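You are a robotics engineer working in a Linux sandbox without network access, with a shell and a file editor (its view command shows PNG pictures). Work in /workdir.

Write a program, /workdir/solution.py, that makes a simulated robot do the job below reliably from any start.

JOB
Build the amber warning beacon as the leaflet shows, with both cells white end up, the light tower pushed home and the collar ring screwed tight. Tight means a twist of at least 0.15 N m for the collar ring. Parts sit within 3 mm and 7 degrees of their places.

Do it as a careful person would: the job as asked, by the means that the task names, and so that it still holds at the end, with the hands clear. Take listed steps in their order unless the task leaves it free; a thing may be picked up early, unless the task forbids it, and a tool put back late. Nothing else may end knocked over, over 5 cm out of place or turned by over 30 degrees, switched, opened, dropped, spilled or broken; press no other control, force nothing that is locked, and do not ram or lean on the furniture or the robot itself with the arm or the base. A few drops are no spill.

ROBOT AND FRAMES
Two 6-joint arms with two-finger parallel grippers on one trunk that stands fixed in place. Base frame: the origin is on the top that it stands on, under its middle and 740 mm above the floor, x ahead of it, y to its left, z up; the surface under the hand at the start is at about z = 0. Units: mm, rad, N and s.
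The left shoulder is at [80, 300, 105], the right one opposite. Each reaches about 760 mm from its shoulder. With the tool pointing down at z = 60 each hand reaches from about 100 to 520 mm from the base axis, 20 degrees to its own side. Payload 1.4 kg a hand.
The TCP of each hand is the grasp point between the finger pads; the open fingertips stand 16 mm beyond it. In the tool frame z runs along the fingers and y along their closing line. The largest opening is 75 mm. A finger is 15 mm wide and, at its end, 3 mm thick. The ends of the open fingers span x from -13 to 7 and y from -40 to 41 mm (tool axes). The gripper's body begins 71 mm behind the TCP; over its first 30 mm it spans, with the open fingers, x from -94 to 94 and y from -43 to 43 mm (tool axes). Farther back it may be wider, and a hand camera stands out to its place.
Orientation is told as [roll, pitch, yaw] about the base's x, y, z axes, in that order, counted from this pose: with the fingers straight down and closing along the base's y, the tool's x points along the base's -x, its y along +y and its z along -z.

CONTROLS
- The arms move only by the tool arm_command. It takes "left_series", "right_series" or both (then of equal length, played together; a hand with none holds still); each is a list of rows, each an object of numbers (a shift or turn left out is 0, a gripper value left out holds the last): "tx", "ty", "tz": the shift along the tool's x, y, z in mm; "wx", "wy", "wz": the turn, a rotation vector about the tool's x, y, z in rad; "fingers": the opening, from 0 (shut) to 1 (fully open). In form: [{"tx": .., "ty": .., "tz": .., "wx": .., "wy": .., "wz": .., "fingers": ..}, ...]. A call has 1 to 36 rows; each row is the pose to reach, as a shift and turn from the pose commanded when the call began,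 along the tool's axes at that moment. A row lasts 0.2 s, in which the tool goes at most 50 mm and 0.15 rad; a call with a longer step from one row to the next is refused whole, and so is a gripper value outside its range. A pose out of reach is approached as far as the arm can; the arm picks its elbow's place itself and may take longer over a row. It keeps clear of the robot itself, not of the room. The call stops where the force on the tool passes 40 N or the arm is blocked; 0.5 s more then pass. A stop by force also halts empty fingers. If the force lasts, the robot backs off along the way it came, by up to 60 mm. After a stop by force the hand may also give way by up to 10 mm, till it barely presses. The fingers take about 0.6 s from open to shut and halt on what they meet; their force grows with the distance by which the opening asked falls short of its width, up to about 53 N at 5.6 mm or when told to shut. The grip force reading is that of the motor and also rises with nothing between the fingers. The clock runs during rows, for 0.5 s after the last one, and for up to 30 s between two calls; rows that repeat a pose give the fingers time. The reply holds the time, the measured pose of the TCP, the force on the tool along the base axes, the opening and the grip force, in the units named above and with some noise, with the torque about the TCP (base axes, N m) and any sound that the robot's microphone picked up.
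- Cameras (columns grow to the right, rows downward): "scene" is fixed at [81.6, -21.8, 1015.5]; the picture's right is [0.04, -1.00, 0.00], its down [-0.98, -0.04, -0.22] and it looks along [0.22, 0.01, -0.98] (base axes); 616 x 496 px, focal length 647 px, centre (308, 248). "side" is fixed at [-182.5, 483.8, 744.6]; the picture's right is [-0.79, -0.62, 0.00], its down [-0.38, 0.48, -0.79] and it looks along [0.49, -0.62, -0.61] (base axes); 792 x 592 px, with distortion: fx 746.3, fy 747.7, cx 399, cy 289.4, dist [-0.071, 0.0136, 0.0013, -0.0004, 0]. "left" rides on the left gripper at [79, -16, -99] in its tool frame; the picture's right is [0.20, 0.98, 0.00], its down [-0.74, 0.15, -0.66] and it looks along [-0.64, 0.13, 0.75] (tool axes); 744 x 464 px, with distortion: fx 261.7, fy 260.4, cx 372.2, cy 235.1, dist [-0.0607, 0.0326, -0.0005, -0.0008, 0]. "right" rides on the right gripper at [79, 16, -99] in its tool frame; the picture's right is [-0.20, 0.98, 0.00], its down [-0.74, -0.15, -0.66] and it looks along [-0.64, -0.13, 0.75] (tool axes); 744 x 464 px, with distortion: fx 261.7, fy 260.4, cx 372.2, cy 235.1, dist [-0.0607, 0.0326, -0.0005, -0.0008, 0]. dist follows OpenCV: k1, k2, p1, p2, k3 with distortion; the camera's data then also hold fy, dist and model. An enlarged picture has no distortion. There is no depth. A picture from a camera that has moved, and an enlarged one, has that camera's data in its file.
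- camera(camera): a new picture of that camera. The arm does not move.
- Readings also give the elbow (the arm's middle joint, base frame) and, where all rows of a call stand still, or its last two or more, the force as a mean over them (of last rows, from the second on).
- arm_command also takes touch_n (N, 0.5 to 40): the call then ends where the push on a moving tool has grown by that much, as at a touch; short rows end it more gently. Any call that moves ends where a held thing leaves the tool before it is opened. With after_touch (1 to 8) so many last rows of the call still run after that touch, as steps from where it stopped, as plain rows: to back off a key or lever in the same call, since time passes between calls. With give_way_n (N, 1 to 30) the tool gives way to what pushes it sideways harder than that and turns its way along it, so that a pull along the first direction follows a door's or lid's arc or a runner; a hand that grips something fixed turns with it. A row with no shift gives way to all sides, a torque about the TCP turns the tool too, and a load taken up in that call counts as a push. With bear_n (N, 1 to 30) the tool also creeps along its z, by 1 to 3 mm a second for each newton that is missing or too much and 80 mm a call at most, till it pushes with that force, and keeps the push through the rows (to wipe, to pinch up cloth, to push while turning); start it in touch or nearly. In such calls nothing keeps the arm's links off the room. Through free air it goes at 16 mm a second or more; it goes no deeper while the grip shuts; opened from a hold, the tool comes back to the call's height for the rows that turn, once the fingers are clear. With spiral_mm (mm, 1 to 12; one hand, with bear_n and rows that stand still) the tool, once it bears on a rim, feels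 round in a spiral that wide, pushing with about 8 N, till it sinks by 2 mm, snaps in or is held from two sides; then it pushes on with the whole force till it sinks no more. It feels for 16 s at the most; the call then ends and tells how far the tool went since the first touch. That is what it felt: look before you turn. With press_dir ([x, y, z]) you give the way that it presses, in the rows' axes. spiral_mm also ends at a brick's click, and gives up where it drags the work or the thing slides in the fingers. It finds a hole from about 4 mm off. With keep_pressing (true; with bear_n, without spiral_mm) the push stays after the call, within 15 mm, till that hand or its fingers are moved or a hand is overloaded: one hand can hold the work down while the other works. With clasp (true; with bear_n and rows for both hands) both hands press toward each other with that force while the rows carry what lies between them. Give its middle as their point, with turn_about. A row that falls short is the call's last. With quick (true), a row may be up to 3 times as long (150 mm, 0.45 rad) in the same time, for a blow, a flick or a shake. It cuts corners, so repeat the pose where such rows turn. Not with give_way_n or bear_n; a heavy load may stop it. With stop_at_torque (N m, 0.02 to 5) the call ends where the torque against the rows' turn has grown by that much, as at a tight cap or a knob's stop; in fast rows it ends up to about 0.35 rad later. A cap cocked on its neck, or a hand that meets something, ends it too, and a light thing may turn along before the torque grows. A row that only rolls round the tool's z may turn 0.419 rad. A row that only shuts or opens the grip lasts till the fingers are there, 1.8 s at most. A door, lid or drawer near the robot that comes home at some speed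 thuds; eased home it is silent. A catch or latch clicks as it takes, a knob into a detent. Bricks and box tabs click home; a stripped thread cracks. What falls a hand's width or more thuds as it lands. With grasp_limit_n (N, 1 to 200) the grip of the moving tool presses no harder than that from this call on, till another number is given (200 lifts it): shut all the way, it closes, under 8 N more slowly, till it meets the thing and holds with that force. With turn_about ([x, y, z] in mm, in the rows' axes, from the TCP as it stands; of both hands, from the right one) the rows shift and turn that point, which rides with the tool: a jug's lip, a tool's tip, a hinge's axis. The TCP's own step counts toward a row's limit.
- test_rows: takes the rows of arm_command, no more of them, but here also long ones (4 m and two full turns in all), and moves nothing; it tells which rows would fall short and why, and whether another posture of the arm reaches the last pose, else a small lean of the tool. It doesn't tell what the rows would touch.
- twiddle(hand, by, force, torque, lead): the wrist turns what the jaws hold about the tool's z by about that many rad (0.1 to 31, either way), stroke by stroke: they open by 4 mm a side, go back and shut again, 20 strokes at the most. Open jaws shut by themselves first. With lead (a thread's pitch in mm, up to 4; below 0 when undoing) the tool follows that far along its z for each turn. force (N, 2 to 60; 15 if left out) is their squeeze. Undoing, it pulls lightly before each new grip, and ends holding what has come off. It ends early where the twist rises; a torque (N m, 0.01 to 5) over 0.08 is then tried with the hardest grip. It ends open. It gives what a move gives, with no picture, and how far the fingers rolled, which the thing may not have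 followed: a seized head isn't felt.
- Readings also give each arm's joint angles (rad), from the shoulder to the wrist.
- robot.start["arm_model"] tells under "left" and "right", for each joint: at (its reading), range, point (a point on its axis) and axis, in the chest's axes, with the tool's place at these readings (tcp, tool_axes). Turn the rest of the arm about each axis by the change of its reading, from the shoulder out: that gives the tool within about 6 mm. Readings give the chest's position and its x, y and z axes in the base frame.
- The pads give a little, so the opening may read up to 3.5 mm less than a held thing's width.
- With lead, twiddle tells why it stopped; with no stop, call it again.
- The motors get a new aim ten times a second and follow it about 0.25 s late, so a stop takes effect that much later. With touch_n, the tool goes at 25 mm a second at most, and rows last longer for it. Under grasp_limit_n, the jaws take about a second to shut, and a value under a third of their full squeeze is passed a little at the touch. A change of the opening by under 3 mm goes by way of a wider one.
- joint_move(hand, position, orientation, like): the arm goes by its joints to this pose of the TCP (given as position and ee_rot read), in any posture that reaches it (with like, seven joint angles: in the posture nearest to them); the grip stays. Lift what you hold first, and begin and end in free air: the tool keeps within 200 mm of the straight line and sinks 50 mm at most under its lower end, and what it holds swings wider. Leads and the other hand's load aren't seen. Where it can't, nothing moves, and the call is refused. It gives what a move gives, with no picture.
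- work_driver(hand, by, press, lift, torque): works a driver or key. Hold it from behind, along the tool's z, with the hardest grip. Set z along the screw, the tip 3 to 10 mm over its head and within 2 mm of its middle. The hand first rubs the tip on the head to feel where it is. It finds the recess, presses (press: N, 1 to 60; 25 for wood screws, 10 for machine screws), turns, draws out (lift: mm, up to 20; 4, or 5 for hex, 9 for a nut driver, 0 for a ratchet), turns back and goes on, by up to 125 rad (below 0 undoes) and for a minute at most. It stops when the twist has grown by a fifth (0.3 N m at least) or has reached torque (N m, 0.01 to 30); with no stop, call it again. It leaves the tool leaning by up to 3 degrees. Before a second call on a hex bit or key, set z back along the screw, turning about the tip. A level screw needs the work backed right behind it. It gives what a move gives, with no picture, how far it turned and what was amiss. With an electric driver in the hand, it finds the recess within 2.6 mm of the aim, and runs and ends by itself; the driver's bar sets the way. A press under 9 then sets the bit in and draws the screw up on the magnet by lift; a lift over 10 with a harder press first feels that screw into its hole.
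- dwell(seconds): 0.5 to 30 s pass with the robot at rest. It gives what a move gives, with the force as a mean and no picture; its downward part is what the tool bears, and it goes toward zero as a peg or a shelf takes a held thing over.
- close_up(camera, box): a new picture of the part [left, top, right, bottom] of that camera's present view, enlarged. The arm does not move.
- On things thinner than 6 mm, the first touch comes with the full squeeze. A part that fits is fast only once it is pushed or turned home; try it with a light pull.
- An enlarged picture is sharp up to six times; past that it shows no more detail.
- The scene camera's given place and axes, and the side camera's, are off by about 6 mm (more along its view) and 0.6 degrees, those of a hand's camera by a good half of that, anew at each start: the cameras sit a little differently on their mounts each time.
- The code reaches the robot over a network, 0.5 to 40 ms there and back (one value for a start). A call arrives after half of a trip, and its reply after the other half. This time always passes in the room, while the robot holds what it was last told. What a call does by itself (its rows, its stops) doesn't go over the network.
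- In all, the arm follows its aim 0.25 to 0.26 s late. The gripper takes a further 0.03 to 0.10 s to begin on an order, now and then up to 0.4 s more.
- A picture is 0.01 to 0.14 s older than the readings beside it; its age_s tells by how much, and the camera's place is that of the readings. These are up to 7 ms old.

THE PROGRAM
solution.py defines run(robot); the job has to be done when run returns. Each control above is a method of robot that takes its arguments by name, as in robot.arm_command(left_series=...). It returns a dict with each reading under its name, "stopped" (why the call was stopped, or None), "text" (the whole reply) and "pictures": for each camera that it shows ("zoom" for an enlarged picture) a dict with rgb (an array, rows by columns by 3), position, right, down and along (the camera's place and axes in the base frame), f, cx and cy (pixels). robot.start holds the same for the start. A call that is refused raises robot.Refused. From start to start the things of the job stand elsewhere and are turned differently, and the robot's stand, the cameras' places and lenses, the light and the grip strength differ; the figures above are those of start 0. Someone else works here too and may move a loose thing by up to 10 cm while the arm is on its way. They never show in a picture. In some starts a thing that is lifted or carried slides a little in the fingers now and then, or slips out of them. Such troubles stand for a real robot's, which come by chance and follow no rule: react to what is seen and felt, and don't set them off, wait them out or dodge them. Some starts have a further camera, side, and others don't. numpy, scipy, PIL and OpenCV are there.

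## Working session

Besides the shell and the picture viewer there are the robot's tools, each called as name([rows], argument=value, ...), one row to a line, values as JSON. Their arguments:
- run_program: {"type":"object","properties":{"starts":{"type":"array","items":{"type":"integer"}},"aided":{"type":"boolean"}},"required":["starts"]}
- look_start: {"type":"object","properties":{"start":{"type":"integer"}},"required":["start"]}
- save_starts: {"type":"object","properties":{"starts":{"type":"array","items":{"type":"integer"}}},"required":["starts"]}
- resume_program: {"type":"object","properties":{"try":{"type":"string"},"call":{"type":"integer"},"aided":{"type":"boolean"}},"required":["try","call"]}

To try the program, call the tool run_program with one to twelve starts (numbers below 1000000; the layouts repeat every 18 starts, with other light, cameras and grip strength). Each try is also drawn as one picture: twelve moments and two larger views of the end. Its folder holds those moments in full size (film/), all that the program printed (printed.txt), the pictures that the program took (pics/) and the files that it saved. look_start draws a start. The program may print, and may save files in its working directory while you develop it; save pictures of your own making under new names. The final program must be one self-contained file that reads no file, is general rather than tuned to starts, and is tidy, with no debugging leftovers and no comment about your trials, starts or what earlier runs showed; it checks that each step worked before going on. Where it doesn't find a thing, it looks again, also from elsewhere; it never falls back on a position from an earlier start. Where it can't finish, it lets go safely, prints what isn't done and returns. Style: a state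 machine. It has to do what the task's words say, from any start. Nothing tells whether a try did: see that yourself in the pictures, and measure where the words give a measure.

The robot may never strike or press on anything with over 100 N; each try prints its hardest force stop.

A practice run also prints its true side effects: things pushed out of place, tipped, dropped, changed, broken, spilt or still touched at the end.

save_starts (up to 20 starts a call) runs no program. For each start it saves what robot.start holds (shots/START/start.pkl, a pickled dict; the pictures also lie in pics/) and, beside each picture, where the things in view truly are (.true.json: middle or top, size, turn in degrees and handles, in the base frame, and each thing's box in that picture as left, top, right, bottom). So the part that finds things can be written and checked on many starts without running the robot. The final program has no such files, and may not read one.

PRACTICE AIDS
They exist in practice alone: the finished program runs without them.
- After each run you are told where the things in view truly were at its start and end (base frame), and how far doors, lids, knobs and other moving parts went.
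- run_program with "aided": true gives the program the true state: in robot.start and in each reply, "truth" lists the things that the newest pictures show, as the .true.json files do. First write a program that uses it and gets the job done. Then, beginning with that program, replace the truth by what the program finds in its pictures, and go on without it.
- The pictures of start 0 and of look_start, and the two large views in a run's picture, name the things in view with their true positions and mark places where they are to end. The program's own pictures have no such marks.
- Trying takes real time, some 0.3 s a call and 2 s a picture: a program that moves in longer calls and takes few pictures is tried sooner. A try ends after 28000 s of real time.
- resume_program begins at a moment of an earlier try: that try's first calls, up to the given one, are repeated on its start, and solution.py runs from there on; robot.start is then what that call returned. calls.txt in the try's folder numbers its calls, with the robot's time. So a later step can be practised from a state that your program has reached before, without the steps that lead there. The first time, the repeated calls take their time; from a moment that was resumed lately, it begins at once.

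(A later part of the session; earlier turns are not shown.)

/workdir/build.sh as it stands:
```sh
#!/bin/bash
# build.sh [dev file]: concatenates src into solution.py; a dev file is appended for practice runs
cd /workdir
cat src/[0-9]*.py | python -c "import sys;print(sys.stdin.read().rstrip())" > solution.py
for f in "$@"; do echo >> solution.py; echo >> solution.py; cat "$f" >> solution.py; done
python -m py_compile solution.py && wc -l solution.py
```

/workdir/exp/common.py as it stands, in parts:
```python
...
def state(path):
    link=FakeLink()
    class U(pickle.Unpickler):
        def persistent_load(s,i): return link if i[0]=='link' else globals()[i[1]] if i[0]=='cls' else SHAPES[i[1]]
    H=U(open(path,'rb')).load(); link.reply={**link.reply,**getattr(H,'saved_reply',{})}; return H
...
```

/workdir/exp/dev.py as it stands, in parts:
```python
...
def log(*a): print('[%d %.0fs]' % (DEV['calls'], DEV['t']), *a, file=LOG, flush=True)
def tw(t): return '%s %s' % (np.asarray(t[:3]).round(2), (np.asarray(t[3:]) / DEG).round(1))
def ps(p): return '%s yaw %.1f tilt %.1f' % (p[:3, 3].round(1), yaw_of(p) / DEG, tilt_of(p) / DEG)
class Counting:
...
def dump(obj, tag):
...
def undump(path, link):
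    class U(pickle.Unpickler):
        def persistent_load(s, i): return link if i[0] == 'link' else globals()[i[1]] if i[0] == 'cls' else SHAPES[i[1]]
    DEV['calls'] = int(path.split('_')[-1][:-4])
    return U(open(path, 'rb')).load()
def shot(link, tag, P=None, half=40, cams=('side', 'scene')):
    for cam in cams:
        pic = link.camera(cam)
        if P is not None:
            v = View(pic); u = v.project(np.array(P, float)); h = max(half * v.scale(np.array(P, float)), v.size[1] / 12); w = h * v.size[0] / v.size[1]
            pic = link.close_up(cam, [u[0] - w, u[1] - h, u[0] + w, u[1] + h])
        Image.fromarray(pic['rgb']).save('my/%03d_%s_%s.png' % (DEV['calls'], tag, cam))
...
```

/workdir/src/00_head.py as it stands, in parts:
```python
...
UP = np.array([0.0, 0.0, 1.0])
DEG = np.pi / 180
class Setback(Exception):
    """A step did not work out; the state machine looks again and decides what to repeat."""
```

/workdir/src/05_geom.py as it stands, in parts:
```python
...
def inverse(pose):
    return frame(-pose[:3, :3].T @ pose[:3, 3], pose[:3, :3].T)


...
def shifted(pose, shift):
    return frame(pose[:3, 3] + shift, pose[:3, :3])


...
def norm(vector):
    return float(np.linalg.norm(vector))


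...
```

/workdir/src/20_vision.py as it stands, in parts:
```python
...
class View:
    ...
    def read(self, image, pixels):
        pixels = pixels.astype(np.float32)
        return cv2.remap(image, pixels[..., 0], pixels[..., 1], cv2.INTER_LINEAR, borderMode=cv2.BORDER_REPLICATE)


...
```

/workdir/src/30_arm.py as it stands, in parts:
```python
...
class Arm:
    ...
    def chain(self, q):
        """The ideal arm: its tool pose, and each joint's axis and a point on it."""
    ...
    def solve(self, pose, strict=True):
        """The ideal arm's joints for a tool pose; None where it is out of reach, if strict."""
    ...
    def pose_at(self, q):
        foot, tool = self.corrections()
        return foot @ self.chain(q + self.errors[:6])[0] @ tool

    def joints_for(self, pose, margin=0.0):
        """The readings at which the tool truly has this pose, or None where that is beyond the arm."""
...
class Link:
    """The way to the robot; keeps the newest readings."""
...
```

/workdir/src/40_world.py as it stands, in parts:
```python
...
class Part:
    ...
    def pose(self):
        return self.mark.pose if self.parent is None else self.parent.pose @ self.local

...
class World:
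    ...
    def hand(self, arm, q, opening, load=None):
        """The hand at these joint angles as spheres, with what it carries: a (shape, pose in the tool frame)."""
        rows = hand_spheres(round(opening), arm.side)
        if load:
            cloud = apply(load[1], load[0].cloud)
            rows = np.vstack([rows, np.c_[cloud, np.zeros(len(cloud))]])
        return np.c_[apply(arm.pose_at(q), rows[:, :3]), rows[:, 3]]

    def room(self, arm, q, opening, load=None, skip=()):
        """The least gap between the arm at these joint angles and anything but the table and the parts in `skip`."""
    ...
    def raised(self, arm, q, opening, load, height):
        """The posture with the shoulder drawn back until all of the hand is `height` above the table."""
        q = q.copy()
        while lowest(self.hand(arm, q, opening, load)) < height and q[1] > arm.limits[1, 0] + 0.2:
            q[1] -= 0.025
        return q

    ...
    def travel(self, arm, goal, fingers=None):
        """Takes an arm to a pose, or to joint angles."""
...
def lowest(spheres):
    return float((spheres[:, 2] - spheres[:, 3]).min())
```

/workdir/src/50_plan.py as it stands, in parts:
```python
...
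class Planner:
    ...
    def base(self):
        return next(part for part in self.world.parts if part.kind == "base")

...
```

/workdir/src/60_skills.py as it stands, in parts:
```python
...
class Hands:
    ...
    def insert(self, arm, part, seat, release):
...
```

```bash
cd /workdir && cat src/35_calib.py src/40_world.py src/50_plan.py
```

```text
# ---------------------------------------------------------------- calibration

POSE_NOISE = np.r_[[0.7] * 3, [0.25 * DEG] * 3]
UNKNOWN = np.r_[[40.0] * 3, [0.5] * 3]


def fit_noise(result, eye):
    """The covariance of a fitted pose. Its distance from the eye hangs on the exact size of its outline."""
    depth = np.r_[0.004 * (result.pose[:3, 3] - eye), 0, 0, 0]
    return 4 * np.linalg.inv(result.information + np.diag(UNKNOWN ** -2.0)) + np.outer(depth, depth)


class Landmark:
    """A thing for as long as it stays put: its best pose, and the first guess with its deviations."""

    def __init__(self, pose, spread):
        self.pose, self.guess, self.spread = pose, pose, np.asarray(spread, float)


class Calibration:
    """Finds the errors of both arms and the poses of landmarks from all that the hand cameras have seen."""

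    def __init__(self, arms):
        self.arms, self.sightings, self.landmarks = arms, [], []
        self.covariance = None
        self.solve()

    def add(self, arm, landmark, result):
        if landmark not in self.landmarks:
            self.landmarks.append(landmark)
        pose = arm.pose
        lever = np.eye(6)
        lever[:3, 3:] = -cross_matrix(result.pose[:3, 3] - pose[:3, 3])
        noise = fit_noise(result, arm.camera[:3, 3]) + (lever * POSE_NOISE ** 2) @ lever.T
        self.sightings.append((arm, arm.joints, inverse(pose) @ result.pose, np.linalg.inv(noise), landmark))
        self.solve()

    def columns(self, item):
        if item in self.arms:
            return 18 * self.arms.index(item) + np.arange(18)
        return 18 * len(self.arms) + 6 * self.landmarks.index(item) + np.arange(6)

    def solve(self):
        for turn in range(4 if len(self.sightings) < 12 else 2):
            size = 18 * len(self.arms) + 6 * len(self.landmarks)
            normal, gradient = np.zeros((size, size)), np.zeros(size)

            def weigh(columns, jacobian, residual, weight):
                normal[np.ix_(columns, columns)] += jacobian.T @ weight @ jacobian
                gradient[columns] += jacobian.T @ weight @ residual

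            for arm in self.arms:
                weigh(self.columns(arm), np.eye(18), arm.errors, np.diag(ARM_ERRORS ** -2.0))
                tip = arm.pose_at(arm.home)[:3, 3]
                weigh(self.columns(arm), arm.error_jacobian(arm.home, tip)[:3], tip - arm.chain(arm.home)[0][:3, 3],
                      np.eye(3) / 7.0 ** 2)
            for mark in self.landmarks:
                weigh(self.columns(mark), np.eye(6), twist_to(mark.guess, mark.pose), np.diag(mark.spread ** -2.0))
            for index, (arm, q, seen, weight, mark) in enumerate(self.sightings):
                pose = arm.pose_at(q) @ seen
                residual = twist_to(mark.pose, pose)
                fresh = turn == 0 and index == len(self.sightings) - 1
                trust = 1.0 if fresh else 1 / (1 + residual @ weight @ residual / 16)
                weigh(np.r_[self.columns(arm), self.columns(mark)],
                      np.hstack([arm.error_jacobian(q, pose[:3, 3]), -np.eye(6)]), residual, trust * weight)
            self.covariance = np.linalg.inv(normal)
            step = -self.covariance @ gradient
            for arm in self.arms:
                arm.errors = arm.errors + step[self.columns(arm)]
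            for mark in self.landmarks:
                mark.pose = nudged(mark.pose, step[self.columns(mark)])

    def doubt(self, arm, landmark):
        """The covariance of a landmark's pose as this arm's camera will see it now."""
        jacobian, columns = arm.error_jacobian(arm.joints, landmark.pose[:3, 3]), self.columns(arm)
        own = np.diag(4 * POSE_NOISE ** 2)
        if landmark in self.landmarks:
            jacobian, columns = np.hstack([jacobian, -np.eye(6)]), np.r_[columns, self.columns(landmark)]
        else:
            own = own + np.diag(landmark.spread ** 2)
        return jacobian @ self.covariance[np.ix_(columns, columns)] @ jacobian.T + own


# ---------------------------------------------------------------- the table and what stands on it

ROUGH = np.array([12.0, 12.0, 0.3, 0.004, 0.004, 1.5])
NUDGED = np.array([1.5, 1.5, 0.3, 0.004, 0.004, 0.04])


class Obstacle:
    """Something to keep away from; `margin` allows for how roughly its place is known."""

    def __init__(self, solids, pose=np.eye(4), margin=0.0):
        self.shape, self.pose, self.margin, self.parent = Shape([], solids), pose, margin, None


class Part:
    """A part of the beacon. It rests somewhere (`mark`), or it rides at `local` on a hand or on the base."""

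    def __init__(self, kind, pose, spread=ROUGH):
        self.kind, self.shape, self.fitted = kind, SHAPES[kind], False
        self.rest(pose, spread)

    def rest(self, pose, spread):
        self.mark, self.parent, self.local, self.margin = Landmark(pose, spread), None, None, spread[0]

    def ride(self, parent, pose):
        self.mark, self.parent, self.local, self.margin = None, parent, inverse(parent.pose) @ pose, 0.0

    @property
    def pose(self):
        return self.mark.pose if self.parent is None else self.parent.pose @ self.local

    @property
    def points(self):
        return apply(self.pose, self.shape.cloud)

    @property
    def lying(self):
        return tilt_of(self.pose) > 1


class World:
    """Knows what is where, and finds clear ways for the arms."""

    def __init__(self, arms):
        self.arms, self.parts, self.obstacles = arms, [], []
        self.fixtures = [Obstacle([Tube(52, 0, 45), Tube(42, 0, 110), Tube(25, 0, 600)])]
        self.fixtures += [Obstacle([Tube(48, 0, 140, at=arm.foot[:2]), Box(arm.foot * [1, 1, 0] - [48, 102, 0],
                                                                           arm.foot * [1, 1, 0] + [28, 102, 8])])
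                          for arm in arms]

    def hand(self, arm, q, opening, load=None):
        """The hand at these joint angles as spheres, with what it carries: a (shape, pose in the tool frame)."""
        rows = hand_spheres(round(opening), arm.side)
        if load:
            cloud = apply(load[1], load[0].cloud)
            rows = np.vstack([rows, np.c_[cloud, np.zeros(len(cloud))]])
        return np.c_[apply(arm.pose_at(q), rows[:, :3]), rows[:, 3]]

    def room(self, arm, q, opening, load=None, skip=()):
        """The least gap between the arm at these joint angles and anything but the table and the parts in `skip`."""
        hand, links = self.hand(arm, q, opening, load), arm.link_spheres(q)
        body = np.vstack([hand, links])
        gaps = [sphere_gap(hand[hand[:, 3] > 0], links[:4]) + 8]
        skip = [*skip, arm]
        for thing in self.fixtures + self.obstacles + self.parts:
            if not carried_by(thing, skip):
                spheres = hand if thing in self.fixtures[1:] else body
                gaps.append(gap_to(spheres, thing.shape, thing.pose) - thing.margin)
        for other in self.arms:
            if other is not arm:
                gaps.append(sphere_gap(body[body[:, 3] > 0], other.outline) - 25)
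        return min(gaps)

    def raised(self, arm, q, opening, load, height):
        """The posture with the shoulder drawn back until all of the hand is `height` above the table."""
        q = q.copy()
        while lowest(self.hand(arm, q, opening, load)) < height and q[1] > arm.limits[1, 0] + 0.2:
            q[1] -= 0.025
        return q

    def route(self, arm, goal, opening):
        """Postures that lead to `goal` over the top of the parts, with room to spare."""
        start, load = arm.joints, arm.held and (arm.held.shape, arm.held.local)
        opening = max(opening, arm.opening)
        needed = min(20.0, self.room(arm, start, opening, load) - 2, self.room(arm, goal, opening, load) - 2)
        floor = min(20.0, *(lowest(self.hand(arm, q, opening, load)) - 2 for q in (start, goal)))

        def clear(waypoints):
            legs = zip([start] + waypoints, waypoints)
            steps = (q for a, b in legs for q in np.linspace(a, b, int(np.abs(b - a).max() / 0.04) + 2)[1:])
            return all(self.room(arm, q, opening, load) > needed and lowest(self.hand(arm, q, opening, load)) > floor
                       for q in steps)

        near = norm(arm.pose_at(goal)[:3, 3] - arm.pose[:3, 3]) < 60
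        for height in ([0] if near else []) + [50, 75, 100, 130, 170]:
            waypoints = [self.raised(arm, q, opening, load, height) for q in (start, goal)] + [goal]
            if clear(waypoints):
                return waypoints
        for height, shoulder in itertools.product((0, 100, 160), (0.0, -0.3, -0.6)):
            ends = [self.raised(arm, q, opening, load, height) for q in (start, goal)]
            tucked = [np.array([q[0], shoulder, 1.7 - shoulder, 0.7, 0, q[5]]) for q in ends]
            if clear([ends[0], *tucked, ends[1], goal]):
                return [ends[0], *tucked, ends[1], goal]
        raise Setback(f"no clear way for the {arm.side} arm")

    def travel(self, arm, goal, fingers=None):
        """Takes an arm to a pose, or to joint angles."""
        q = goal if goal.ndim == 1 else arm.joints_for(goal)
        if q is None:
            raise Setback(f"a pose is out of the {arm.side} arm's reach")
        waypoints = self.route(arm, q, fingers or 0)
        kept = [b for a, b in zip([arm.joints] + waypoints, waypoints) if np.abs(b - a).max() > 1e-6]
        arm.sweep(kept or [q], fingers)


def carried_by(thing, others):
    """Whether a thing is one of the others, or rides on one of them."""
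    return thing in others or (getattr(thing, "parent", None) is not None and carried_by(thing.parent, others))


def gap_to(spheres, shape, pose):
    return float((shape.distance(apply(inverse(pose), spheres[:, :3])) - spheres[:, 3]).min())


def sphere_gap(some, others):
    return float((np.linalg.norm(some[:, None, :3] - others[:, :3], axis=-1) - some[:, None, 3] - others[:, 3]).min())


def lowest(spheres):
    return float((spheres[:, 2] - spheres[:, 3]).min())


# ---------------------------------------------------------------- choosing grasps and places

class Handling:
    """How a kind of part is taken and put in. Heights are in mm above its foot, or above its seat for `stops`."""

    def __init__(self, width, tips, spare, force, stops=(), releases=(0,), lying=None):
        self.width, self.tips, self.spare, self.force = width, tips, spare, force
        self.stops, self.releases, self.lying = stops, releases, lying


HANDLING = {
    "base": Handling(54.6, 22.0, 20, 25),
    "cell": Handling(15.0, 18.0, 16, 20, (26, 18.5), (3, 7, 10), lying=19.5),
    "board": Handling(12.0, 4.6, 16, 20, (20, 11)),
    "tower": Handling(13.0, 14.0, 16, 30, (20, 11), lying=10.5),
    "seal": Handling(49.7, -1.0, 14, 2, (68, 26, 11), (2,)),
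    "lens": Handling(43.5, 32.0, 20, 15, (66, 22, 8), lying=42.0),
    "collar": Handling(58.5, 9.0, 16, 20, (78, 20)),
}
TIP_EDGE, TIP_HALF = np.array([1.15, 0, FINGERTIP]), 5.85
YAWS = np.arange(24) * 15 * DEG


class Grasp:
    """A pose of the tool in a part's frame. Grasps of one `family` lead to the same choice of poses at the seat."""

    def __init__(self, part, tip, yaw, pitch, width, cost, family):
        turn = rot(UP * yaw) @ rot([0, pitch, 0]) @ TOOL_DOWN
        tool = frame(tip + UP * TIP_HALF * abs(np.sin(pitch)) - turn @ TIP_EDGE, turn)
        self.local, self.width, self.cost, self.family = inverse(part.pose) @ tool, width, cost, family
        self.opening = min(width + HANDLING[part.kind].spare, FULL_OPENING)
        self.rise = max(part.points[:, 2].max() - tip[2], 0) + 14


def grasps(part):
    handling, pose = HANDLING[part.kind], part.pose
    if part.lying:
        footward = np.arctan2(-pose[1, 2], -pose[0, 2])
        tip = apply(pose, UP * handling.lying) * [1, 1, 0] + UP * max(pose[2, 3] - 5.0, 1.8)
        return [Grasp(part, tip, footward + back * np.pi, pitch * DEG, handling.width,
                      abs(pitch - (35 if back else -35)) / 30 + 1.5 * back, (back, pitch))
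                for back in (0, 1) for pitch in (-35, -30, -24, -12, 0, 12, 24, 30, 35)]
    tip, pitches = apply(pose, UP * handling.tips), (0, -12, -24, -35, 15)
    if part.kind in ("board", "tower"):
        widths = (12.0, 17.0) if part.kind == "board" else (13.0, 13.0)
        return [Grasp(part, tip, yaw_of(pose) + k * np.pi / 2, pitch * DEG, widths[k % 2], abs(pitch) / 25, (k, pitch))
                for k in range(4) for pitch in pitches]
    return [Grasp(part, tip, yaw_of(pose) + yaw, pitch * DEG, handling.width, abs(pitch) / 25,
                  (yaw, pitch) if part.shape.period else pitch) for yaw in YAWS for pitch in pitches]


class Plan:
    """An arm takes a part by `grasp` and puts it at `seat` on the base, or else down at `spot` on the table."""

    def __init__(self, arm, grasp, seat=None, release=0.0, spot=None):
        self.arm, self.grasp, self.seat, self.release, self.spot = arm, grasp, seat, release, spot


class Planner:
    def __init__(self, world):
        self.world, self.arms = world, world.arms

    @property
    def base(self):
        return next(part for part in self.world.parts if part.kind == "base")

    def strain(self, arm, tool, opening, gap, load=None, skip=()):
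        """How awkward a pose of the tool is; infinite where it is out of reach or nearer than `gap` to anything."""
        q = arm.joints_for(tool, 3 * DEG)
        if q is None or lowest(self.world.hand(arm, q, opening)) < 1.2:
            return np.inf
        room = self.world.room(arm, q, opening, load, skip)
        if room < gap:
            return np.inf
        return (2 * max(0, 1 - arm.slack(q) / (20 * DEG)) ** 2 + 2 * max(0, 1 - room / (4 * gap)) ** 2
                + 0.15 * abs(q[5]) + 0.15 * abs(q[4]))

    def pick_cost(self, arm, part, pose, grasp):
        tool = pose @ grasp.local
        cost = grasp.cost + self.strain(arm, tool, grasp.opening, 4, skip=[part])
        if cost < np.inf:
            cost += 0.3 * self.strain(arm, shifted(tool, UP * grasp.rise), grasp.opening, 6, skip=[part])
        return cost

    def seats(self, part):
        """Where a part may go, in the base's frame."""
        fitted = [other for other in self.world.parts if other.fitted]
        if part.kind == "cell":
            taken = [other.local[0, 3] for other in fitted if other.kind == "cell"]
            places = [(x, 0, WELL_FLOOR) for x in (-WELL_X, WELL_X) if all(abs(x - other) > 5 for other in taken)]
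        else:
            places = [(0, 0, SEAT_HEIGHTS[part.kind])]
        return [upright(place, yaw) for place in places for yaw in ((0, np.pi) if part.shape.period else YAWS)]

    def best_seat(self, arm, part, local, width, enough=0.0):
        """The cost, seat and height of release that suit a part held with the tool at `local`."""
        handling, best = HANDLING[part.kind], (np.inf, None, None)
        for seat, (rank, release) in itertools.product(self.seats(part), enumerate(handling.releases)):
            tool = self.base.pose @ seat @ local
            cost = 0.5 * rank
            if cost < best[0]:
                cost += self.strain(arm, shifted(tool, UP * release), width + 4, 1.0, skip=[part])
            if cost < best[0]:
                cost += 0.3 * self.strain(arm, shifted(tool, UP * handling.stops[0]), width + 4, 2.0, skip=[part])
            if cost < best[0]:
                best = cost, seat, release
            if best[0] < enough:
                break
        return best

    def picks(self, part, arms):
        """The best way of taking a part for each arm and family of grasps, as (cost, arm, grasp), best first."""
        best = {}
        for arm, grasp in itertools.product(arms, grasps(part)):
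            cost = self.pick_cost(arm, part, part.pose, grasp) + arm.handicap
            if cost < best.get((arm, grasp.family), [np.inf])[0]:
                best[arm, grasp.family] = cost, arm, grasp
        return sorted(best.values(), key=first)

    def direct(self, part):
        """The best plan that takes a part from where it is to its seat, if there is one."""
        best = np.inf, None
        for cost, arm, grasp in self.picks(part, self.arms):
            if cost < best[0]:
                more, seat, release = self.best_seat(arm, part, grasp.local, grasp.width)
                if cost + more < best[0]:
                    best = cost + more, Plan(arm, grasp, seat, release)
        return best

    def spots(self, part, ideal):
        """Free places on the table, those nearest to `ideal` first."""
        reach = np.linalg.norm(part.points[:, :2] - part.pose[:2, 3], axis=1).max()
        places = np.array([(x, y, 2.0) for x in range(130, 421, 15) for y in range(-480, 121, 15)], float)
        for thing in self.world.fixtures + self.world.obstacles + self.world.parts:
            if not carried_by(thing, [part]):
                places = places[thing.shape.distance(apply(inverse(thing.pose), places)) > reach + thing.margin + 20]
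        return places[np.argsort(np.linalg.norm(places[:, :2] - ideal[:2], axis=1))] * [1, 1, 0]

    def moved(self, part, place, turn):
        """The pose of a part when it is turned and set down at another place on the table."""
        height = part.pose[2, 3] if part.lying else 0.0
        return frame(place + UP * height, rot(UP * turn) @ part.pose[:3, :3])

    def finals(self, part, within=0.0):
        """The grasps by which a part can be put on its seat, as (cost, arm, grasp): the best, and all within so much."""
        options = [(grasp.cost + arm.handicap, arm, grasp) for arm, grasp in itertools.product(self.arms, grasps(part))]
        seat_costs, found, best = {}, [], np.inf
        for cost, arm, grasp in sorted(options, key=first):
            if cost > best + within:
                break
            if (arm, grasp.family) not in seat_costs:
                seat_costs[arm, grasp.family] = self.best_seat(arm, part, grasp.local, grasp.width, enough=0.5)[0]
            found.append((cost + seat_costs[arm, grasp.family], arm, grasp))
            best = min(best, found[-1][0])
        return sorted((item for item in found if item[0] < min(best + within + 1e-6, np.inf)), key=first)

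    def carry(self, part, picks, pose, limit):
        """The best of these picks by which a part can also be set down at `pose`, as a plan."""
        costs = [(cost + self.pick_cost(arm, part, pose, grasp) - grasp.cost, arm, grasp) for cost, arm, grasp in picks]
        cost, arm, grasp = min(costs, key=first, default=(np.inf, None, None))
        return Plan(arm, grasp, spot=pose) if cost < np.inf and cost < picks[0][0] + limit else None

    def staged(self, part):
        """A plan that sets a part down where and how it can be taken straight to its seat."""
        finals, picks = self.finals(part, 0.3), self.picks(part, self.arms)[:4]
        finals = finals[::max(1, len(finals) // 6)]
        for limit in (0.8, 2.0, 6.0) if finals and picks else ():
            foot = finals[0][1].foot
            ideal = foot + unit((part.pose[:3, 3] - foot) * [1, 1, 0]) * 310
            for place, turn in itertools.product(self.spots(part, ideal)[:120:4], sorted(wrapped(YAWS), key=abs)):
                pose = self.moved(part, place, turn)
                if any(self.pick_cost(arm, part, pose, grasp) < grasp.cost + limit for _, arm, grasp in finals):
                    plan = self.carry(part, picks, pose, limit)
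                    if plan:
                        return plan
        raise Setback(f"no way to take the {part.kind} to its place")

    def site_cost(self, pose, parts, limit=np.inf):
        """How awkward it is to fit these parts with the base at this pose."""
        base, mark, total = self.base, self.base.mark, 0.0
        base.mark = Landmark(pose, NUDGED)
        for part in sorted(parts, key=lambda part: not part.lying):
            if total < limit:
                total += min(map(first, self.finals(part)), default=np.inf)
        base.mark = mark
        return total

    def site(self, parts):
        """A plan that sets the base where these parts are easier to fit; None if it stands well enough."""
        base, picks = self.base, self.picks(self.base, self.arms)
        best = self.site_cost(base.pose, parts) - 1.2, None
        if not picks or best[0] < 0.4 * len(parts) - 1.2:
            return None
        foot, here = picks[0][1].foot, base.pose[:3, 3] * [1, 1, 0]
        ideal = foot + unit((here - foot) * [1, 1, 0]) * 285
        for place, side in itertools.product([here, *self.spots(base, ideal)[:240:6]], (-30 * DEG, 30 * DEG)):
            turn = wrapped(np.arctan2(*(place - foot)[1::-1]) + side - yaw_of(base.pose), np.pi)
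            pose, effort = self.moved(base, place, turn), norm(place - here) / 300
            cost = effort + self.site_cost(pose, parts, best[0] - effort)
            plan = self.carry(base, picks[:12], pose, 2.0) if cost < best[0] else None
            if plan:
                best = cost, plan
        return best[1]

    def viewpoints(self, arm, part, yaws=(0, -0.7, 0.7, -1.4, 1.4)):
        """Poses of the tool from which the hand's camera sees a part well, the best first."""
        points = part.points
        target = np.array([*points[:, :2].mean(0), points[:, 2].max()])
        outward = np.arctan2(*(target - arm.foot)[1::-1])
        for gap, yaw, pitch in itertools.product((40, 60, 85), yaws, (0, -18, -35, -50)):
            turn = rot(UP * (outward + yaw)) @ rot([0, pitch * DEG, 0]) @ TOOL_DOWN
            tool = frame(target - turn @ [12, 0, FINGERTIP + gap], turn)
            if self.strain(arm, tool, FULL_OPENING, 12) < 3:
                yield tool
```

```bash
cd /workdir && cat src/60_skills.py; for f in exp/dev.py exp/ecommon.py exp/e1.py exp/e2.py exp/common.py sh.sh; do echo "### $f"; cat $f; done
```

```text
# ---------------------------------------------------------------- looking, taking and putting

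MIN_QUALITY = 0.45
GRIP_DOUBT = np.array([0.5, 0.3, 0.5, 0.015, 0.03, 0.015])
SLIP_DOUBT = np.array([2.5, 0.6, 2.5, 0.03, 0.12, 0.03])
SEAT_DOUBT = np.array([1.0, 1.0, 2.0, 0.04, 0.04, 0.04])


def turned_doubt(spread, pose):
    """The covariance, in base axes, of deviations that are given along the axes of a pose."""
    axes = np.kron(np.eye(2), pose[:3, :3])
    return (axes * spread ** 2) @ axes.T


class Hands:
    """The skills that the job is made of."""

    def __init__(self, link):
        self.link = link
        self.arms = [Arm(link, "right"), Arm(link, "left")]
        self.world, self.calibration = World(self.arms), Calibration(self.arms)
        self.planner = Planner(self.world)
        self.grip = None

    def look(self, arm, *parts, astray=0.0):
        """Measures parts in one enlarged picture; `astray` allows for their having moved by so many mm.
        Gives their poses as they are seen from the hand, and None for a part that is not seen."""
        extra = np.diag((astray * np.array([1, 1, 0.2, 0.002, 0.002, 0.03]) / 3) ** 2)
        doubts = [self.doubt(arm, part) + extra for part in parts]
        pad = 2 + 3 * np.sqrt(max(max(doubt[0, 0], doubt[1, 1]) for doubt in doubts))
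        view, tool = arm.snap(np.vstack([part.points for part in parts]), pad), arm.pose
        fingers, results = (Shape([], [Fingers(arm.opening, 1.2)]), tool), {}
        for part, doubt in zip(parts, doubts):
            expected = results[part.parent].pose @ part.local if part.parent in results else part.pose
            view.screens = [fingers] + [(other.shape, other.pose) for other in self.world.parts if other is not part
                                        and other.margin < 5 and norm(other.pose[:2, 3] - part.pose[:2, 3]) < 100]
            result = find(view, part.shape, expected, doubt)
            if result.quality >= MIN_QUALITY:
                results[part] = result
        seen = {part: inverse(tool) @ result.pose for part, result in results.items()}
        for part, result in results.items():
            result.pose = arm.pose @ seen[part]
            if part is arm.held:
                seen[part] = self.update_grip(arm, result)
            elif part.mark is not None:
                if part.margin == 0 and norm(result.pose[:2, 3] - part.pose[:2, 3]) > 4:
                    part.rest(nudged(part.pose, twist_to(part.pose, result.pose) * [1, 1, 0, 0, 0, 1]), NUDGED)
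                self.calibration.add(arm, part.mark, result)
                part.margin = 0.0
        return [arm.pose @ seen[part] if part in seen else None for part in parts]

    def doubt(self, arm, part):
        if part.mark is not None:
            return self.calibration.doubt(arm, part.mark)
        return turned_doubt(SLIP_DOUBT, arm.pose) if part is arm.held else np.diag(SEAT_DOUBT ** 2)

    def update_grip(self, arm, result):
        """Weighs a sighting of the held part against how it was taken; a part that has slid is taken as seen."""
        tool = arm.pose
        prior, noise = turned_doubt(GRIP_DOUBT, tool), fit_noise(result, arm.camera[:3, 3])
        change = twist_to(tool @ self.grip, result.pose)
        weighed = np.linalg.solve(prior + noise, change)
        if change @ weighed > 20:
            self.grip = arm.held.local = inverse(tool) @ result.pose
        else:
            arm.held.local = inverse(tool) @ nudged(tool @ self.grip, prior @ weighed)
        return arm.held.local

    def must_see(self, arm, *parts):
        poses = self.look(arm, *parts)
        if any(pose is None for pose in poses):
            poses = self.look(arm, *parts, astray=15)
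        for part, pose in zip(parts, poses):
            if pose is None:
                raise Setback(f"the {part.kind} is not where it was expected")
        return poses

    def inspect(self, part):
        """Looks at a part from close by, with an arm that is calibrated if one can get there."""
        for arm in sorted(self.arms, key=lambda arm: not arm.calibrated):
            for tool in itertools.islice(self.planner.viewpoints(arm, part), 0, 6, 4):
                self.world.travel(arm, tool, FULL_OPENING)
                if self.look(arm, part)[0] is not None:
                    return arm
        raise Setback(f"the {part.kind} is not where it was expected")

    def calibrate(self, arm, part):
        """Looks at the open fingers, and at a part from several sides."""
        arm.find_fingers()
        sightings = 0
        for yaw in (0.0, -0.9, 0.9, 0.3):
            tool = next(self.planner.viewpoints(arm, part, [yaw]), None)
            if tool is not None:
                self.world.travel(arm, tool, FULL_OPENING)
                self.must_see(arm, part)
                sightings += 1
        if sightings < 2:
            raise Setback(f"the {arm.side} hand cannot get a good look at the {part.kind}")
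        arm.calibrated = True

    def pick(self, arm, part, grasp):
        handling = HANDLING[part.kind]
        self.world.travel(arm, shifted(part.pose @ grasp.local, UP * grasp.rise), grasp.opening)
        arm.open_to(grasp.opening)
        pose, = self.must_see(arm, part)
        arm.glide(shifted(pose @ grasp.local, UP * grasp.rise), tolerance=2.0)
        arm.glide(shifted(pose @ grasp.local, UP * 4))
        pose, = self.must_see(arm, part)
        arm.glide(pose @ grasp.local, step=3, tolerance=0.8)
        pose, = self.must_see(arm, part)
        pose = nudged(pose, 0.5 * twist_to(pose, part.pose))
        arm.stay(2, grasp.width + 5)
        arm.stay(1, 0, grasp_limit_n=handling.force)
        if not -5 < arm.opening - grasp.width < 2.5:
            raise Setback(f"the fingers did not close on the {part.kind}")
        part.ride(arm, pose)
        part.local[:3, 3] -= [0, apply(part.local, grasp.local[:3, 3])[1], 0]
        arm.held, self.grip = part, part.local
        arm.glide(shifted(arm.pose, UP * grasp.rise), step=8)
        self.must_see(arm, part)

    def let_go(self, arm, opening, rise):
        """Opens the fingers where they are and draws the hand up; gives the pose in which the part was left."""
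        pose, arm.held = arm.held.pose, None
        arm.stay(3, opening)
        return pose

    def put_down(self, arm, part, spot, grasp):
        goal = spot @ inverse(part.local)
        self.world.travel(arm, shifted(goal, UP * grasp.rise))
        self.must_see(arm, part)
        arm.glide(shifted(spot @ inverse(part.local), UP * 4))
        arm.glide(shifted(spot @ inverse(part.local), -UP * 0.5), step=2)
        self.let_go(arm, grasp.opening, grasp.rise)
        part.rest(spot, NUDGED * [2, 2, 1, 1, 1, 2])
        arm.glide(shifted(arm.pose, UP * grasp.rise))
        self.must_see(arm, part)

    def target(self, arm, part, seat):
        """Looks at the held part and at what it goes on, and gives its seat as seen from the hand."""
        base = self.planner.base
        if part.kind == "tower":
            board = next(other for other in self.world.parts if other.kind == "board")
            _, pose, _ = self.must_see(arm, base, board, part)
            turn = np.pi * round((yaw_of(seat) - yaw_of(board.local)) / np.pi)
            return upright(apply(pose, UP * SOCKET_TOP), yaw_of(pose) + turn)
        return self.must_see(arm, base, part)[0] @ seat

    def align(self, arm, part, seat, height, tolerance):
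        """Corrects, look by look, until the held part is right over its seat; gives that seat."""
        for _ in range(8):
            target = self.target(arm, part, seat)
            twist = twist_to(part.pose, shifted(target, UP * height))
            lever = 14 if part.kind == "board" else 3
            if norm(twist[:2]) + lever * abs(twist[5]) < tolerance and abs(twist[2]) < 1.5 and norm(twist[3:5]) < 0.03:
                break
            arm.glide(shifted(target, UP * height) @ inverse(part.local), step=5)
            tolerance *= 1.12
        return target

    def insert(self, arm, part, seat, release):
        handling, base = HANDLING[part.kind], self.planner.base
        self.world.travel(arm, shifted(base.pose @ seat, UP * handling.stops[0]) @ inverse(part.local))
        target = self.align(arm, part, seat, handling.stops[0], 1.5)
        for height in handling.stops[1:]:
            arm.glide(shifted(target, UP * height) @ inverse(part.local), step=5)
            target = self.align(arm, part, seat, height, 0.45)
        arm.glide(shifted(target, UP * release) @ inverse(part.local), step=2)
        base.rest(base.pose, NUDGED)
        base.margin = 0.0
        target = self.target(arm, part, seat)
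        return twist_to(target, part.pose)


### exp/dev.py
# ---- practice hooks
import os, pickle, time, sys, traceback
from PIL import Image
np.set_printoptions(precision=2, suppress=True, linewidth=220)
LOG = open('log.txt', 'w'); DEV = dict(n=0, calls=0, t=0.0, views=[], link=None, rec=[])
os.makedirs('my', exist_ok=True)
def log(*a): print('[%d %.0fs]' % (DEV['calls'], DEV['t']), *a, file=LOG, flush=True)
def tw(t): return '%s %s' % (np.asarray(t[:3]).round(2), (np.asarray(t[3:]) / DEG).round(1))
def ps(p): return '%s yaw %.1f tilt %.1f' % (p[:3, 3].round(1), yaw_of(p) / DEG, tilt_of(p) / DEG)
class Counting:
    def __init__(s, robot): s.robot = robot; s.start = robot.start; s.Refused = robot.Refused
    def __getattr__(s, name):
        f = getattr(s.robot, name)
        def call(**k):
            r = f(**k); DEV['calls'] += 1; DEV['t'] = r.get('time_s', DEV['t'])
            if 'truth' in r: DEV['truth'] = r['truth']
            if name not in ('camera', 'close_up'):
                side = k.get('hand') or ('left' if 'left_series' in k else 'right')
                extra = {a: b for a, b in k.items() if not a.endswith('series')}
                txt = [l for l in r['text'].split('\n') if l and not l.startswith(('left_', 'right_', 'chest', 'time_s', 'truth')) and 'joints allow' not in l]
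                log('  ', name[:3], side[0], len(k.get(side + '_series', [])), extra or '', 'F', r[side + '_force'], 'T', r[side + '_torque'], 'w', r[side + '_width'], r[side + '_gripper_force'], r['stopped'] or '', ' | '.join(txt)[:400])
            return r
        return call
def overlay(view, items, text):
    im = (255 * (view.rgb / 255) ** 0.7).astype(np.uint8).copy()
    for shape, pose, screens in items:
        view.screens = screens; t = Trace(view, shape, pose)
        if not len(t.chosen): continue
        sc = view.scale(pose[:3, 3]); g, s = find_edges(view, t, max(.3 * sc, 2))
        for p, gg, ss in zip(t.pixels, g, s):
            ok = abs(gg) < max(.22 * sc, 1.2) and ss > .12
            cv2.circle(im, tuple(int(round(v * 16)) for v in p), 18, (0, 255, 0) if ok else (255, 0, 255), -1, cv2.LINE_AA, 4)
    cv2.putText(im, text, (4, im.shape[0] - 8), 0, .5, (255, 255, 0), 1, cv2.LINE_AA)
    return im
_find = find
def find(view, shape, pose, doubt):
    r = _find(view, shape, pose, doubt); kind = next((k for k, v in SHAPES.items() if v is shape), '?')
    DEV['views'].append((view, shape, r, list(view.screens), kind, pose, doubt))
    return r
_look = Hands.look
def look(self, arm, *parts, **k):
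    DEV['views'] = []; q = arm.joints; tool = arm.pose; out = _look(self, arm, *parts, **k); V = DEV['views']
    name = '%03d_%s' % (DEV['calls'], '_'.join(p.kind for p in parts)); view = V[0][0]
    Image.fromarray(view.rgb.astype(np.uint8)).save('my/%s.png' % name, compress_level=1)
    Image.fromarray(overlay(view, [(v[1], v[2].pose, v[3]) for v in V], name + ' ' + ' '.join('%.2f' % v[2].quality for v in V))).save('my/%s.jpg' % name, quality=85)
    DEV['rec'].append(dict(name=name, side=arm.side, q=q, tool=tool, opening=arm.opening, camera=view.pose, focal=view.focal, centre=view.centre, held=arm.held and arm.held.kind,
                           fits=[dict(kind=v[4], pose=v[2].pose, quality=v[2].quality, expected=v[5], doubt=v[6]) for v in V], world=[(p.kind, p.pose, p.fitted) for p in self.world.parts]))
    pickle.dump(DEV['rec'], open('rec.pkl', 'wb'))
    for v in V: log('look', v[4], 'q %.2f n %d' % (v[2].quality, v[2].count), 'moved', tw(twist_to(v[5], v[2].pose)), 'sd', np.sqrt(np.diag(v[6]))[:3].round(1), '->', ps(v[2].pose))
    return out
Hands.look = look
def wrap(cls, name, show=None):
    f = getattr(cls, name)
    def g(self, *a, **k):
        log(name.upper(), *[getattr(x, 'kind', None) or getattr(x, 'side', None) or (x if isinstance(x, (int, float, str)) else '') for x in a])
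        t0 = time.process_time(); r = f(self, *a, **k)
        if show: log(name, '=>', show(self, r), 'cpu %.1f' % (time.process_time() - t0))
        return r
    setattr(cls, name, g)
def dump(obj, tag):
    class P(pickle.Pickler):
        def persistent_id(s, o):
            if o is obj.link: return ('link',)
            if isinstance(o, type) and o.__name__ in globals() and globals()[o.__name__] is o: return ('cls', o.__name__)
            if isinstance(o, Shape):
                for k, v in SHAPES.items():
                    if v is o: return ('shape', k)
    for a in obj.arms: a.known_outline = (None, None)
    obj.saved_reply = {k: v for k, v in obj.link.reply.items() if k != 'pictures'}
    with open('state_%d.pkl' % DEV['calls'], 'wb') as f: P(f).dump(obj)
    log('STATE', DEV['calls'], tag)
def undump(path, link):
    class U(pickle.Unpickler):
        def persistent_load(s, i): return link if i[0] == 'link' else globals()[i[1]] if i[0] == 'cls' else SHAPES[i[1]]
    DEV['calls'] = int(path.split('_')[-1][:-4])
    return U(open(path, 'rb')).load()
def shot(link, tag, P=None, half=40, cams=('side', 'scene')):
    for cam in cams:
        pic = link.camera(cam)
        if P is not None:
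            v = View(pic); u = v.project(np.array(P, float)); h = max(half * v.scale(np.array(P, float)), v.size[1] / 12); w = h * v.size[0] / v.size[1]
            pic = link.close_up(cam, [u[0] - w, u[1] - h, u[0] + w, u[1] + h])
        Image.fromarray(pic['rgb']).save('my/%03d_%s_%s.png' % (DEV['calls'], tag, cam))
def from_truth(world, start):
    import json, glob
    names = {'beacon base': 'base', 'blue cell': 'cell', 'round flasher board': 'board', 'seal ring': 'seal', 'amber lens': 'lens', 'light tower': 'tower', 'collar ring': 'collar'}
    T = {}
    for f in glob.glob('/workdir/shots/%d/pics/*.true.json' % (start % 18)):
        for t in json.load(open(f))['things']: T[(t['name'], tuple(t['centre']))] = t
    for t in T.values():
        c = np.array(t['centre'], float); kind = names.get(t['name'])
        if kind and t['tilt'] > 45:
            R = rot(UP * t['yaw'] * DEG) @ rot([np.pi / 2, 0, 0]); world.parts.append(Part(kind, frame([c[0], c[1], 6.65 if kind == 'tower' else 7.5] - R @ [0, 0, 7.7 if kind == 'tower' else 13.3], R)))
        elif kind: world.parts.append(Part(kind, upright([c[0], c[1], t['foot_top_z'][0]], t['yaw'] * DEG)))
        elif t['name'] == 'leaflet': world.obstacles.append(Obstacle([Wedge(210, 270, 25 * DEG)], upright(c * [1, 1, 0], (t['yaw'] + 90) * DEG) @ frame([-97, 0, 0]), 8))
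        elif t['name'] == 'parts holder' and c[2] == 15: world.obstacles.append(Obstacle([Box([-45, -80, 0], [45, 80, 16])], upright(c * [1, 1, 0], t['yaw'] * DEG)))
        else: s = np.array(t['size']) / 2 + [8, 8, 0]; world.obstacles.append(Obstacle([Box(-s, s)], upright(c, t['yaw'] * DEG)))
### exp/ecommon.py
for n in ('pick','insert','align','put_down','inspect','calibrate'): wrap(Hands,n)
def get(H,kind): return next(p for p in H.world.parts if p.kind==kind)
def fetch(H,part):
    for k in range(3):
        H.inspect(part); t0=time.process_time(); cost,plan=H.planner.direct(part); log('direct',cost,plan and (plan.arm.side,plan.grasp.family,plan.release,ps(plan.seat)),time.process_time()-t0)
        if cost<2.5 and plan.arm.calibrated: break
        plan=H.planner.staged(part); log('staged',plan.arm.side,plan.grasp.family,ps(plan.spot),time.process_time()-t0)
        H.pick(plan.arm,part,plan.grasp); H.put_down(plan.arm,part,plan.spot,plan.grasp)
    H.pick(plan.arm,part,plan.grasp); return plan
### exp/e1.py
for n in ('pick','insert','align','put_down','inspect','calibrate'): wrap(Hands,n)
def run(robot):
    link=Link(Counting(robot)); H=Hands(link); W=H.world; arm=H.arms[0]
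    from_truth(W,0)
    W.obstacles.append(Obstacle([Wedge(210,270,25*DEG)],upright([495,-40,0]),8)); W.obstacles.append(Obstacle([Box([230,8,0],[380,84,16])]))
    base=H.planner.base
    try:
        m=arm.mount.copy(); H.calibrate(arm,base); log('mount',tw(twist_to(m,arm.mount)),'errors',arm.errors[:6]/DEG,arm.errors[6:9],'base',ps(base.pose))
        dump(H,'calibrated')
        spot=upright([270,-300,0],0*DEG)
        best=min(((H.planner.pick_cost(arm,base,base.pose,g)+H.planner.pick_cost(arm,base,spot,g),i,g) for i,g in enumerate(grasps(base))))
        log(best[0],best[2].family)
        H.pick(arm,base,best[2]); H.put_down(arm,base,spot,best[2]); dump(H,'moved')
        for cell in [p for p in W.parts if p.kind=='cell']:
            H.inspect(cell); cost,plan=H.planner.direct(cell); log('plan',cost,plan.grasp.family,plan.release,ps(plan.seat))
            H.pick(arm,cell,plan.grasp)
            t=H.insert(arm,cell,plan.seat,plan.release); log('inserted',tw(t))
            H.let_go(arm,arm.opening+5,0); cell.ride(base,base.pose@plan.seat); cell.fitted=True
            arm.glide(shifted(arm.pose,UP*25)); a,b=H.look(arm,base,cell); log('cell in base',ps(inverse(a)@b) if b is not None else None)
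            dump(H,'cell')
    except Exception: log(traceback.format_exc()); print(traceback.format_exc())
    log('errors',arm.errors[:6]/DEG,arm.errors[6:9],'base',ps(base.pose))
### exp/e2.py
def run(robot):
    link=Link(Counting(robot)); H=undump('/workdir/runs/007_start0/state_131.pkl',link); W=H.world; arm=H.arms[0]; base=H.planner.base
    for o in W.obstacles+W.fixtures: o.parent=None
    W.obstacles.append(Obstacle([Box([-500,-900,0],[900,-440,900])]))
    try:
        todo=[p for p in W.parts if not p.fitted and p is not base]; t0=time.process_time()
        plan=H.planner.site(todo); log('site',ps(plan.spot),H.planner.site_cost(plan.spot,todo),time.process_time()-t0)
        H.pick(arm,base,plan.grasp); H.put_down(arm,base,plan.spot,plan.grasp); dump(H,'moved')
        for kind in ('tower',):
            part=get(H,kind); plan=fetch(H,part); H.plan=plan; dump(H,'held')
            t=H.insert(arm,part,plan.seat,3); log('inserted',tw(t)); shot(link,kind,base.pose[:3,3]+[0,0,70],60,['side']); dump(H,'in')
    except Exception: log(traceback.format_exc()); print(traceback.format_exc())
    log('errors',arm.errors[:6]/DEG,arm.errors[6:9],'base',ps(base.pose))
### exp/common.py
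import sys,os,glob,pickle,json,time
from PIL import Image
for f in sorted(glob.glob('/workdir/src/[0-8]*.py')): exec(compile(open(f).read(),f,'exec'))
np.set_printoptions(precision=2,suppress=True,linewidth=200)
def load(run):
    R=pickle.load(open(f'{run}/rec.pkl','rb'))
    for r in R: r['pic']=dict(r['cam'],rgb=np.array(Image.open(f"{run}/{r['file']}").convert('RGB')))
    return R
def draw(view,items,gamma=0.7,text=None):
    im=(255*(view.rgb/255)**gamma).astype(np.uint8).copy()
    for shape,pose in items:
        t=Trace(view,shape,pose)
        if not len(t.chosen): continue
        sc=view.scale(pose[:3,3]); g,s=find_edges(view,t,max(.3*sc,2))
        for p,gg,ss in zip(t.pixels,g,s):
            ok=abs(gg)<max(.22*sc,1.2) and ss>.12
            cv2.circle(im,tuple(int(round(v*16)) for v in p),18,(0,255,0) if ok else (255,0,255),-1,cv2.LINE_AA,4)
    if text: cv2.putText(im,text,(4,im.shape[0]-8),0,.5,(255,255,0),1,cv2.LINE_AA)
    return im
def sheet(ims,out,cols=2,w=None):
    if w: ims=[cv2.resize(i,(w,int(i.shape[0]*w/i.shape[1])),interpolation=cv2.INTER_AREA) for i in ims]
    H=max(i.shape[0] for i in ims);W=max(i.shape[1] for i in ims); M=np.zeros((H*((len(ims)+cols-1)//cols),W*cols,3),np.uint8)
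    for k,i in enumerate(ims): M[k//cols*H:k//cols*H+i.shape[0],k%cols*W:k%cols*W+i.shape[1]]=i
    Image.fromarray(M).save(out)
class FakeLink:
    def __init__(s,start=0): s.reply=pickle.load(open(f'/workdir/shots/{start}/start.pkl','rb'))
def state(path):
    link=FakeLink()
    class U(pickle.Unpickler):
        def persistent_load(s,i): return link if i[0]=='link' else globals()[i[1]] if i[0]=='cls' else SHAPES[i[1]]
    H=U(open(path,'rb')).load(); link.reply={**link.reply,**getattr(H,'saved_reply',{})}; return H
def ps(p): return '%s yaw %.1f tilt %.1f'%(p[:3,3].round(1),yaw_of(p)/DEG,tilt_of(p)/DEG)
def get(H,kind): return next(p for p in H.world.parts if p.kind==kind)
### sh.sh
#!/bin/bash
# sh.sh run cols width pattern... -> pics/m1.png
d=$(ls -d runs/$1_*/my); c=$2; w=$3; shift 3; f=""
for p in "$@"; do f="$f $(ls $d/$p)"; done
python mont.py pics/m1.png $c $w $f
```

View /workdir/start0/pics/000_side.png

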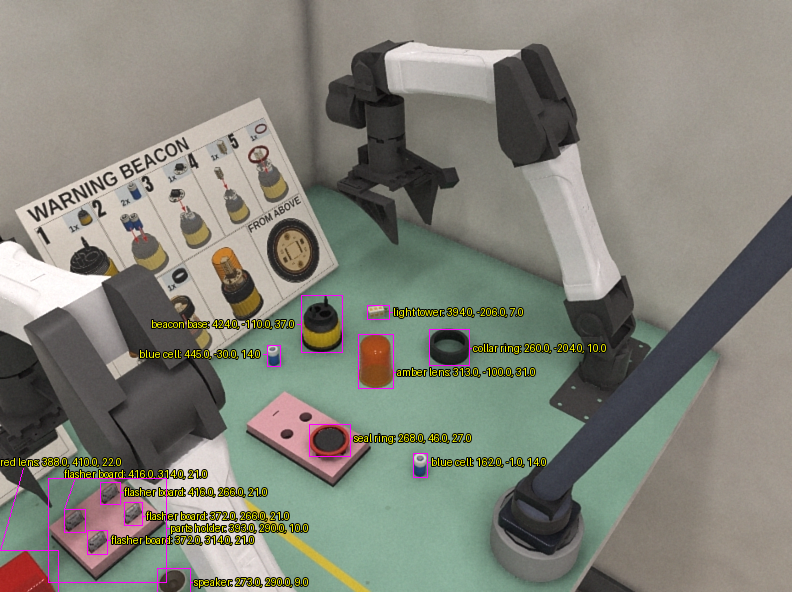

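```bash
cd /workdir && python - <<'EOF'
import re
s=open('src/40_world.py').read()
a=s.index('    def raised(self'); b=s.index('    def travel(self')
new='''    def raised(self, arm, q, opening, load, height):
        """The posture with the hand lifted until all of it is `height` above the table."""
        low, high = np.minimum(arm.limits[:, 0] + 0.06, q), np.maximum(arm.limits[:, 1] - 0.06, q)
        for _ in range(30):
            if lowest(self.hand(arm, q, opening, load)) >= height:
                break
            higher = arm.solve(shifted(arm.chain(q)[0], 9 * UP))
            q = np.clip(q - [0, 0.025, 0, 0, 0, 0] if higher is None else higher, low, high)
        return q

    def ways(self, arm, goal, opening, load):
        """Lists of postures that lead to `goal`: over the top of the parts at first, then by ever wider detours."""
        start, chance = arm.joints, np.random.default_rng(0)
        if norm(arm.pose_at(goal)[:3, 3] - arm.pose[:3, 3]) < 60:
            yield [goal]
        ends = [[self.raised(arm, q, opening, load, height) for q in (start, goal)] for height in TRAVEL_HEIGHTS]
        for height, (a, b) in zip(TRAVEL_HEIGHTS, ends):
            count = int(np.abs(b - a).max() / 0.35) + 2
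            yield [self.raised(arm, q, opening, load, height) for q in np.linspace(a, b, count)] + [goal]
        for spread in np.linspace(0.2, 1.0, 400):
            a, b = ends[chance.integers(len(ends))][0], ends[chance.integers(len(ends))][1]
            detour = chance.normal(0, spread * np.array([0.3, 0.4, 0.5, 0.6, 0.5, 0.5]))
            vias = [np.clip(a + share * (b - a) + detour, *(arm.limits + [0.1, -0.1]).T)
                    for share in np.sort(chance.random(chance.integers(1, 3)))]
            if all(arm.solve(arm.chain(q)[0]) is not None and abs(q[4]) < 1.2 for q in vias):
                yield [a] + [self.raised(arm, q, opening, load, TRAVEL_HEIGHTS[1]) for q in vias] + [b, goal]

    def route(self, arm, goal, opening):
        """Postures that lead to `goal` with room to spare."""
        start, load = arm.joints, arm.held and (arm.held.shape, arm.held.local)
        opening = max(opening, arm.opening)
        needed = [min(20.0, self.room(arm, q, opening, load) - 2) for q in (start, goal)]
        floor = min(20.0, *(lowest(self.hand(arm, q, opening, load)) - 2 for q in (start, goal)))

        def clear(q):
            gap = min(20.0, *(least + 40 * np.abs(q - end).max() for least, end in zip(needed, (start, goal))))
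            return lowest(self.hand(arm, q, opening, load)) > floor and self.room(arm, q, opening, load) > gap

        for waypoints in self.ways(arm, goal, opening, load):
            legs = zip([start] + waypoints, waypoints)
            steps = np.vstack([np.linspace(a, b, int(np.abs(b - a).max() / 0.04) + 2)[1:] for a, b in legs])
            if all(clear(q) for offset in (4, 0, 2, 6, 1, 3, 5, 7) for q in steps[offset::8]):
                return waypoints
        raise Setback(f"no clear way for the {arm.side} arm")

'''
s=s[:a]+new+s[b:]
s=s.replace("NUDGED = np.array([1.5, 1.5, 0.3, 0.004, 0.004, 0.04])\n","NUDGED = np.array([1.5, 1.5, 0.3, 0.004, 0.004, 0.04])\nTRAVEL_HEIGHTS = (50, 75, 100, 130, 170)\n")
open('src/40_world.py','w').write(s)
EOF
cat > exp/t3.py <<'EOF'
exec(open('/workdir/exp/common.py').read())
H=state('/workdir/runs/010_start0/state_191.pkl'); W=H.world; arm=H.arms[0]; base=H.planner.base; part=arm.held
print(arm.limits/DEG)
goal=arm.joints_for(shifted(base.pose@H.plan.seat,UP*20)@inverse(part.local))
t=time.time(); w=W.route(arm,goal,0); print(time.time()-t)
load=(part.shape,part.local)
for q in [arm.joints]+w: print(q/DEG, arm.pose_at(q)[:3,3], W.room(arm,q,13,load))
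EOF
python exp/t3.py
```

```text
[[-148.  173.]
 [ -88.  118.]
 [   2.  175.]
 [ -88.   88.]
 [ -88.   88.]
 [-118.  118.]]
0.26161909103393555
[   2.68   10.36  112.58   59.01  -29.59 -102.57] [ 358.38 -242.59   40.53] 31.99443608103249
[   2.68    7.3    97.38   77.28  -29.59 -102.57] [ 358.65 -242.33  121.38] 45.95197871688367
[ 12.83   4.63  98.08  84.56 -13.1  -93.09] [ 312.83 -248.71  127.61] 40.455105807301194
[ 22.98   1.68 103.11  84.56   3.38 -83.62] [ 292.33 -261.06  129.48] 27.85286872457531
[ 33.13  -1.14 112.02  84.56  19.86 -74.15] [ 271.43 -279.34  131.47] 26.153034187124966
[ 43.28  -2.54 123.82  82.8   36.35 -64.68] [ 259.93 -295.08  131.41] 25.757326764879274
[ 53.44  -5.   130.43  84.18  52.83 -55.21] [ 264.82 -289.53  159.15] 56.029154565652185
[ 53.44   0.22 137.02  72.37  52.83 -55.21] [ 265.09 -290.53  114.41] 11.286616461904083
```

```bash
cd /workdir && cat > exp/e3.py <<'EOF'
def run(robot):
    link=Link(Counting(robot)); H=undump('/workdir/runs/010_start0/state_191.pkl',link); W=H.world; arm=H.arms[0]; base=H.planner.base
    try:
        part=arm.held; plan=H.plan
        t=H.insert(arm,part,plan.seat,3); log('inserted',tw(t)); shot(link,'tower',base.pose[:3,3]+[0,0,70],60,['side']); dump(H,'in')
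    except Exception: log(traceback.format_exc()); print(traceback.format_exc())
    log('errors',arm.errors[:6]/DEG,arm.errors[6:9],'base',ps(base.pose))
EOF
./build.sh exp/dev.py exp/ecommon.py exp/e3.py
```

```text
1487 solution.py
```

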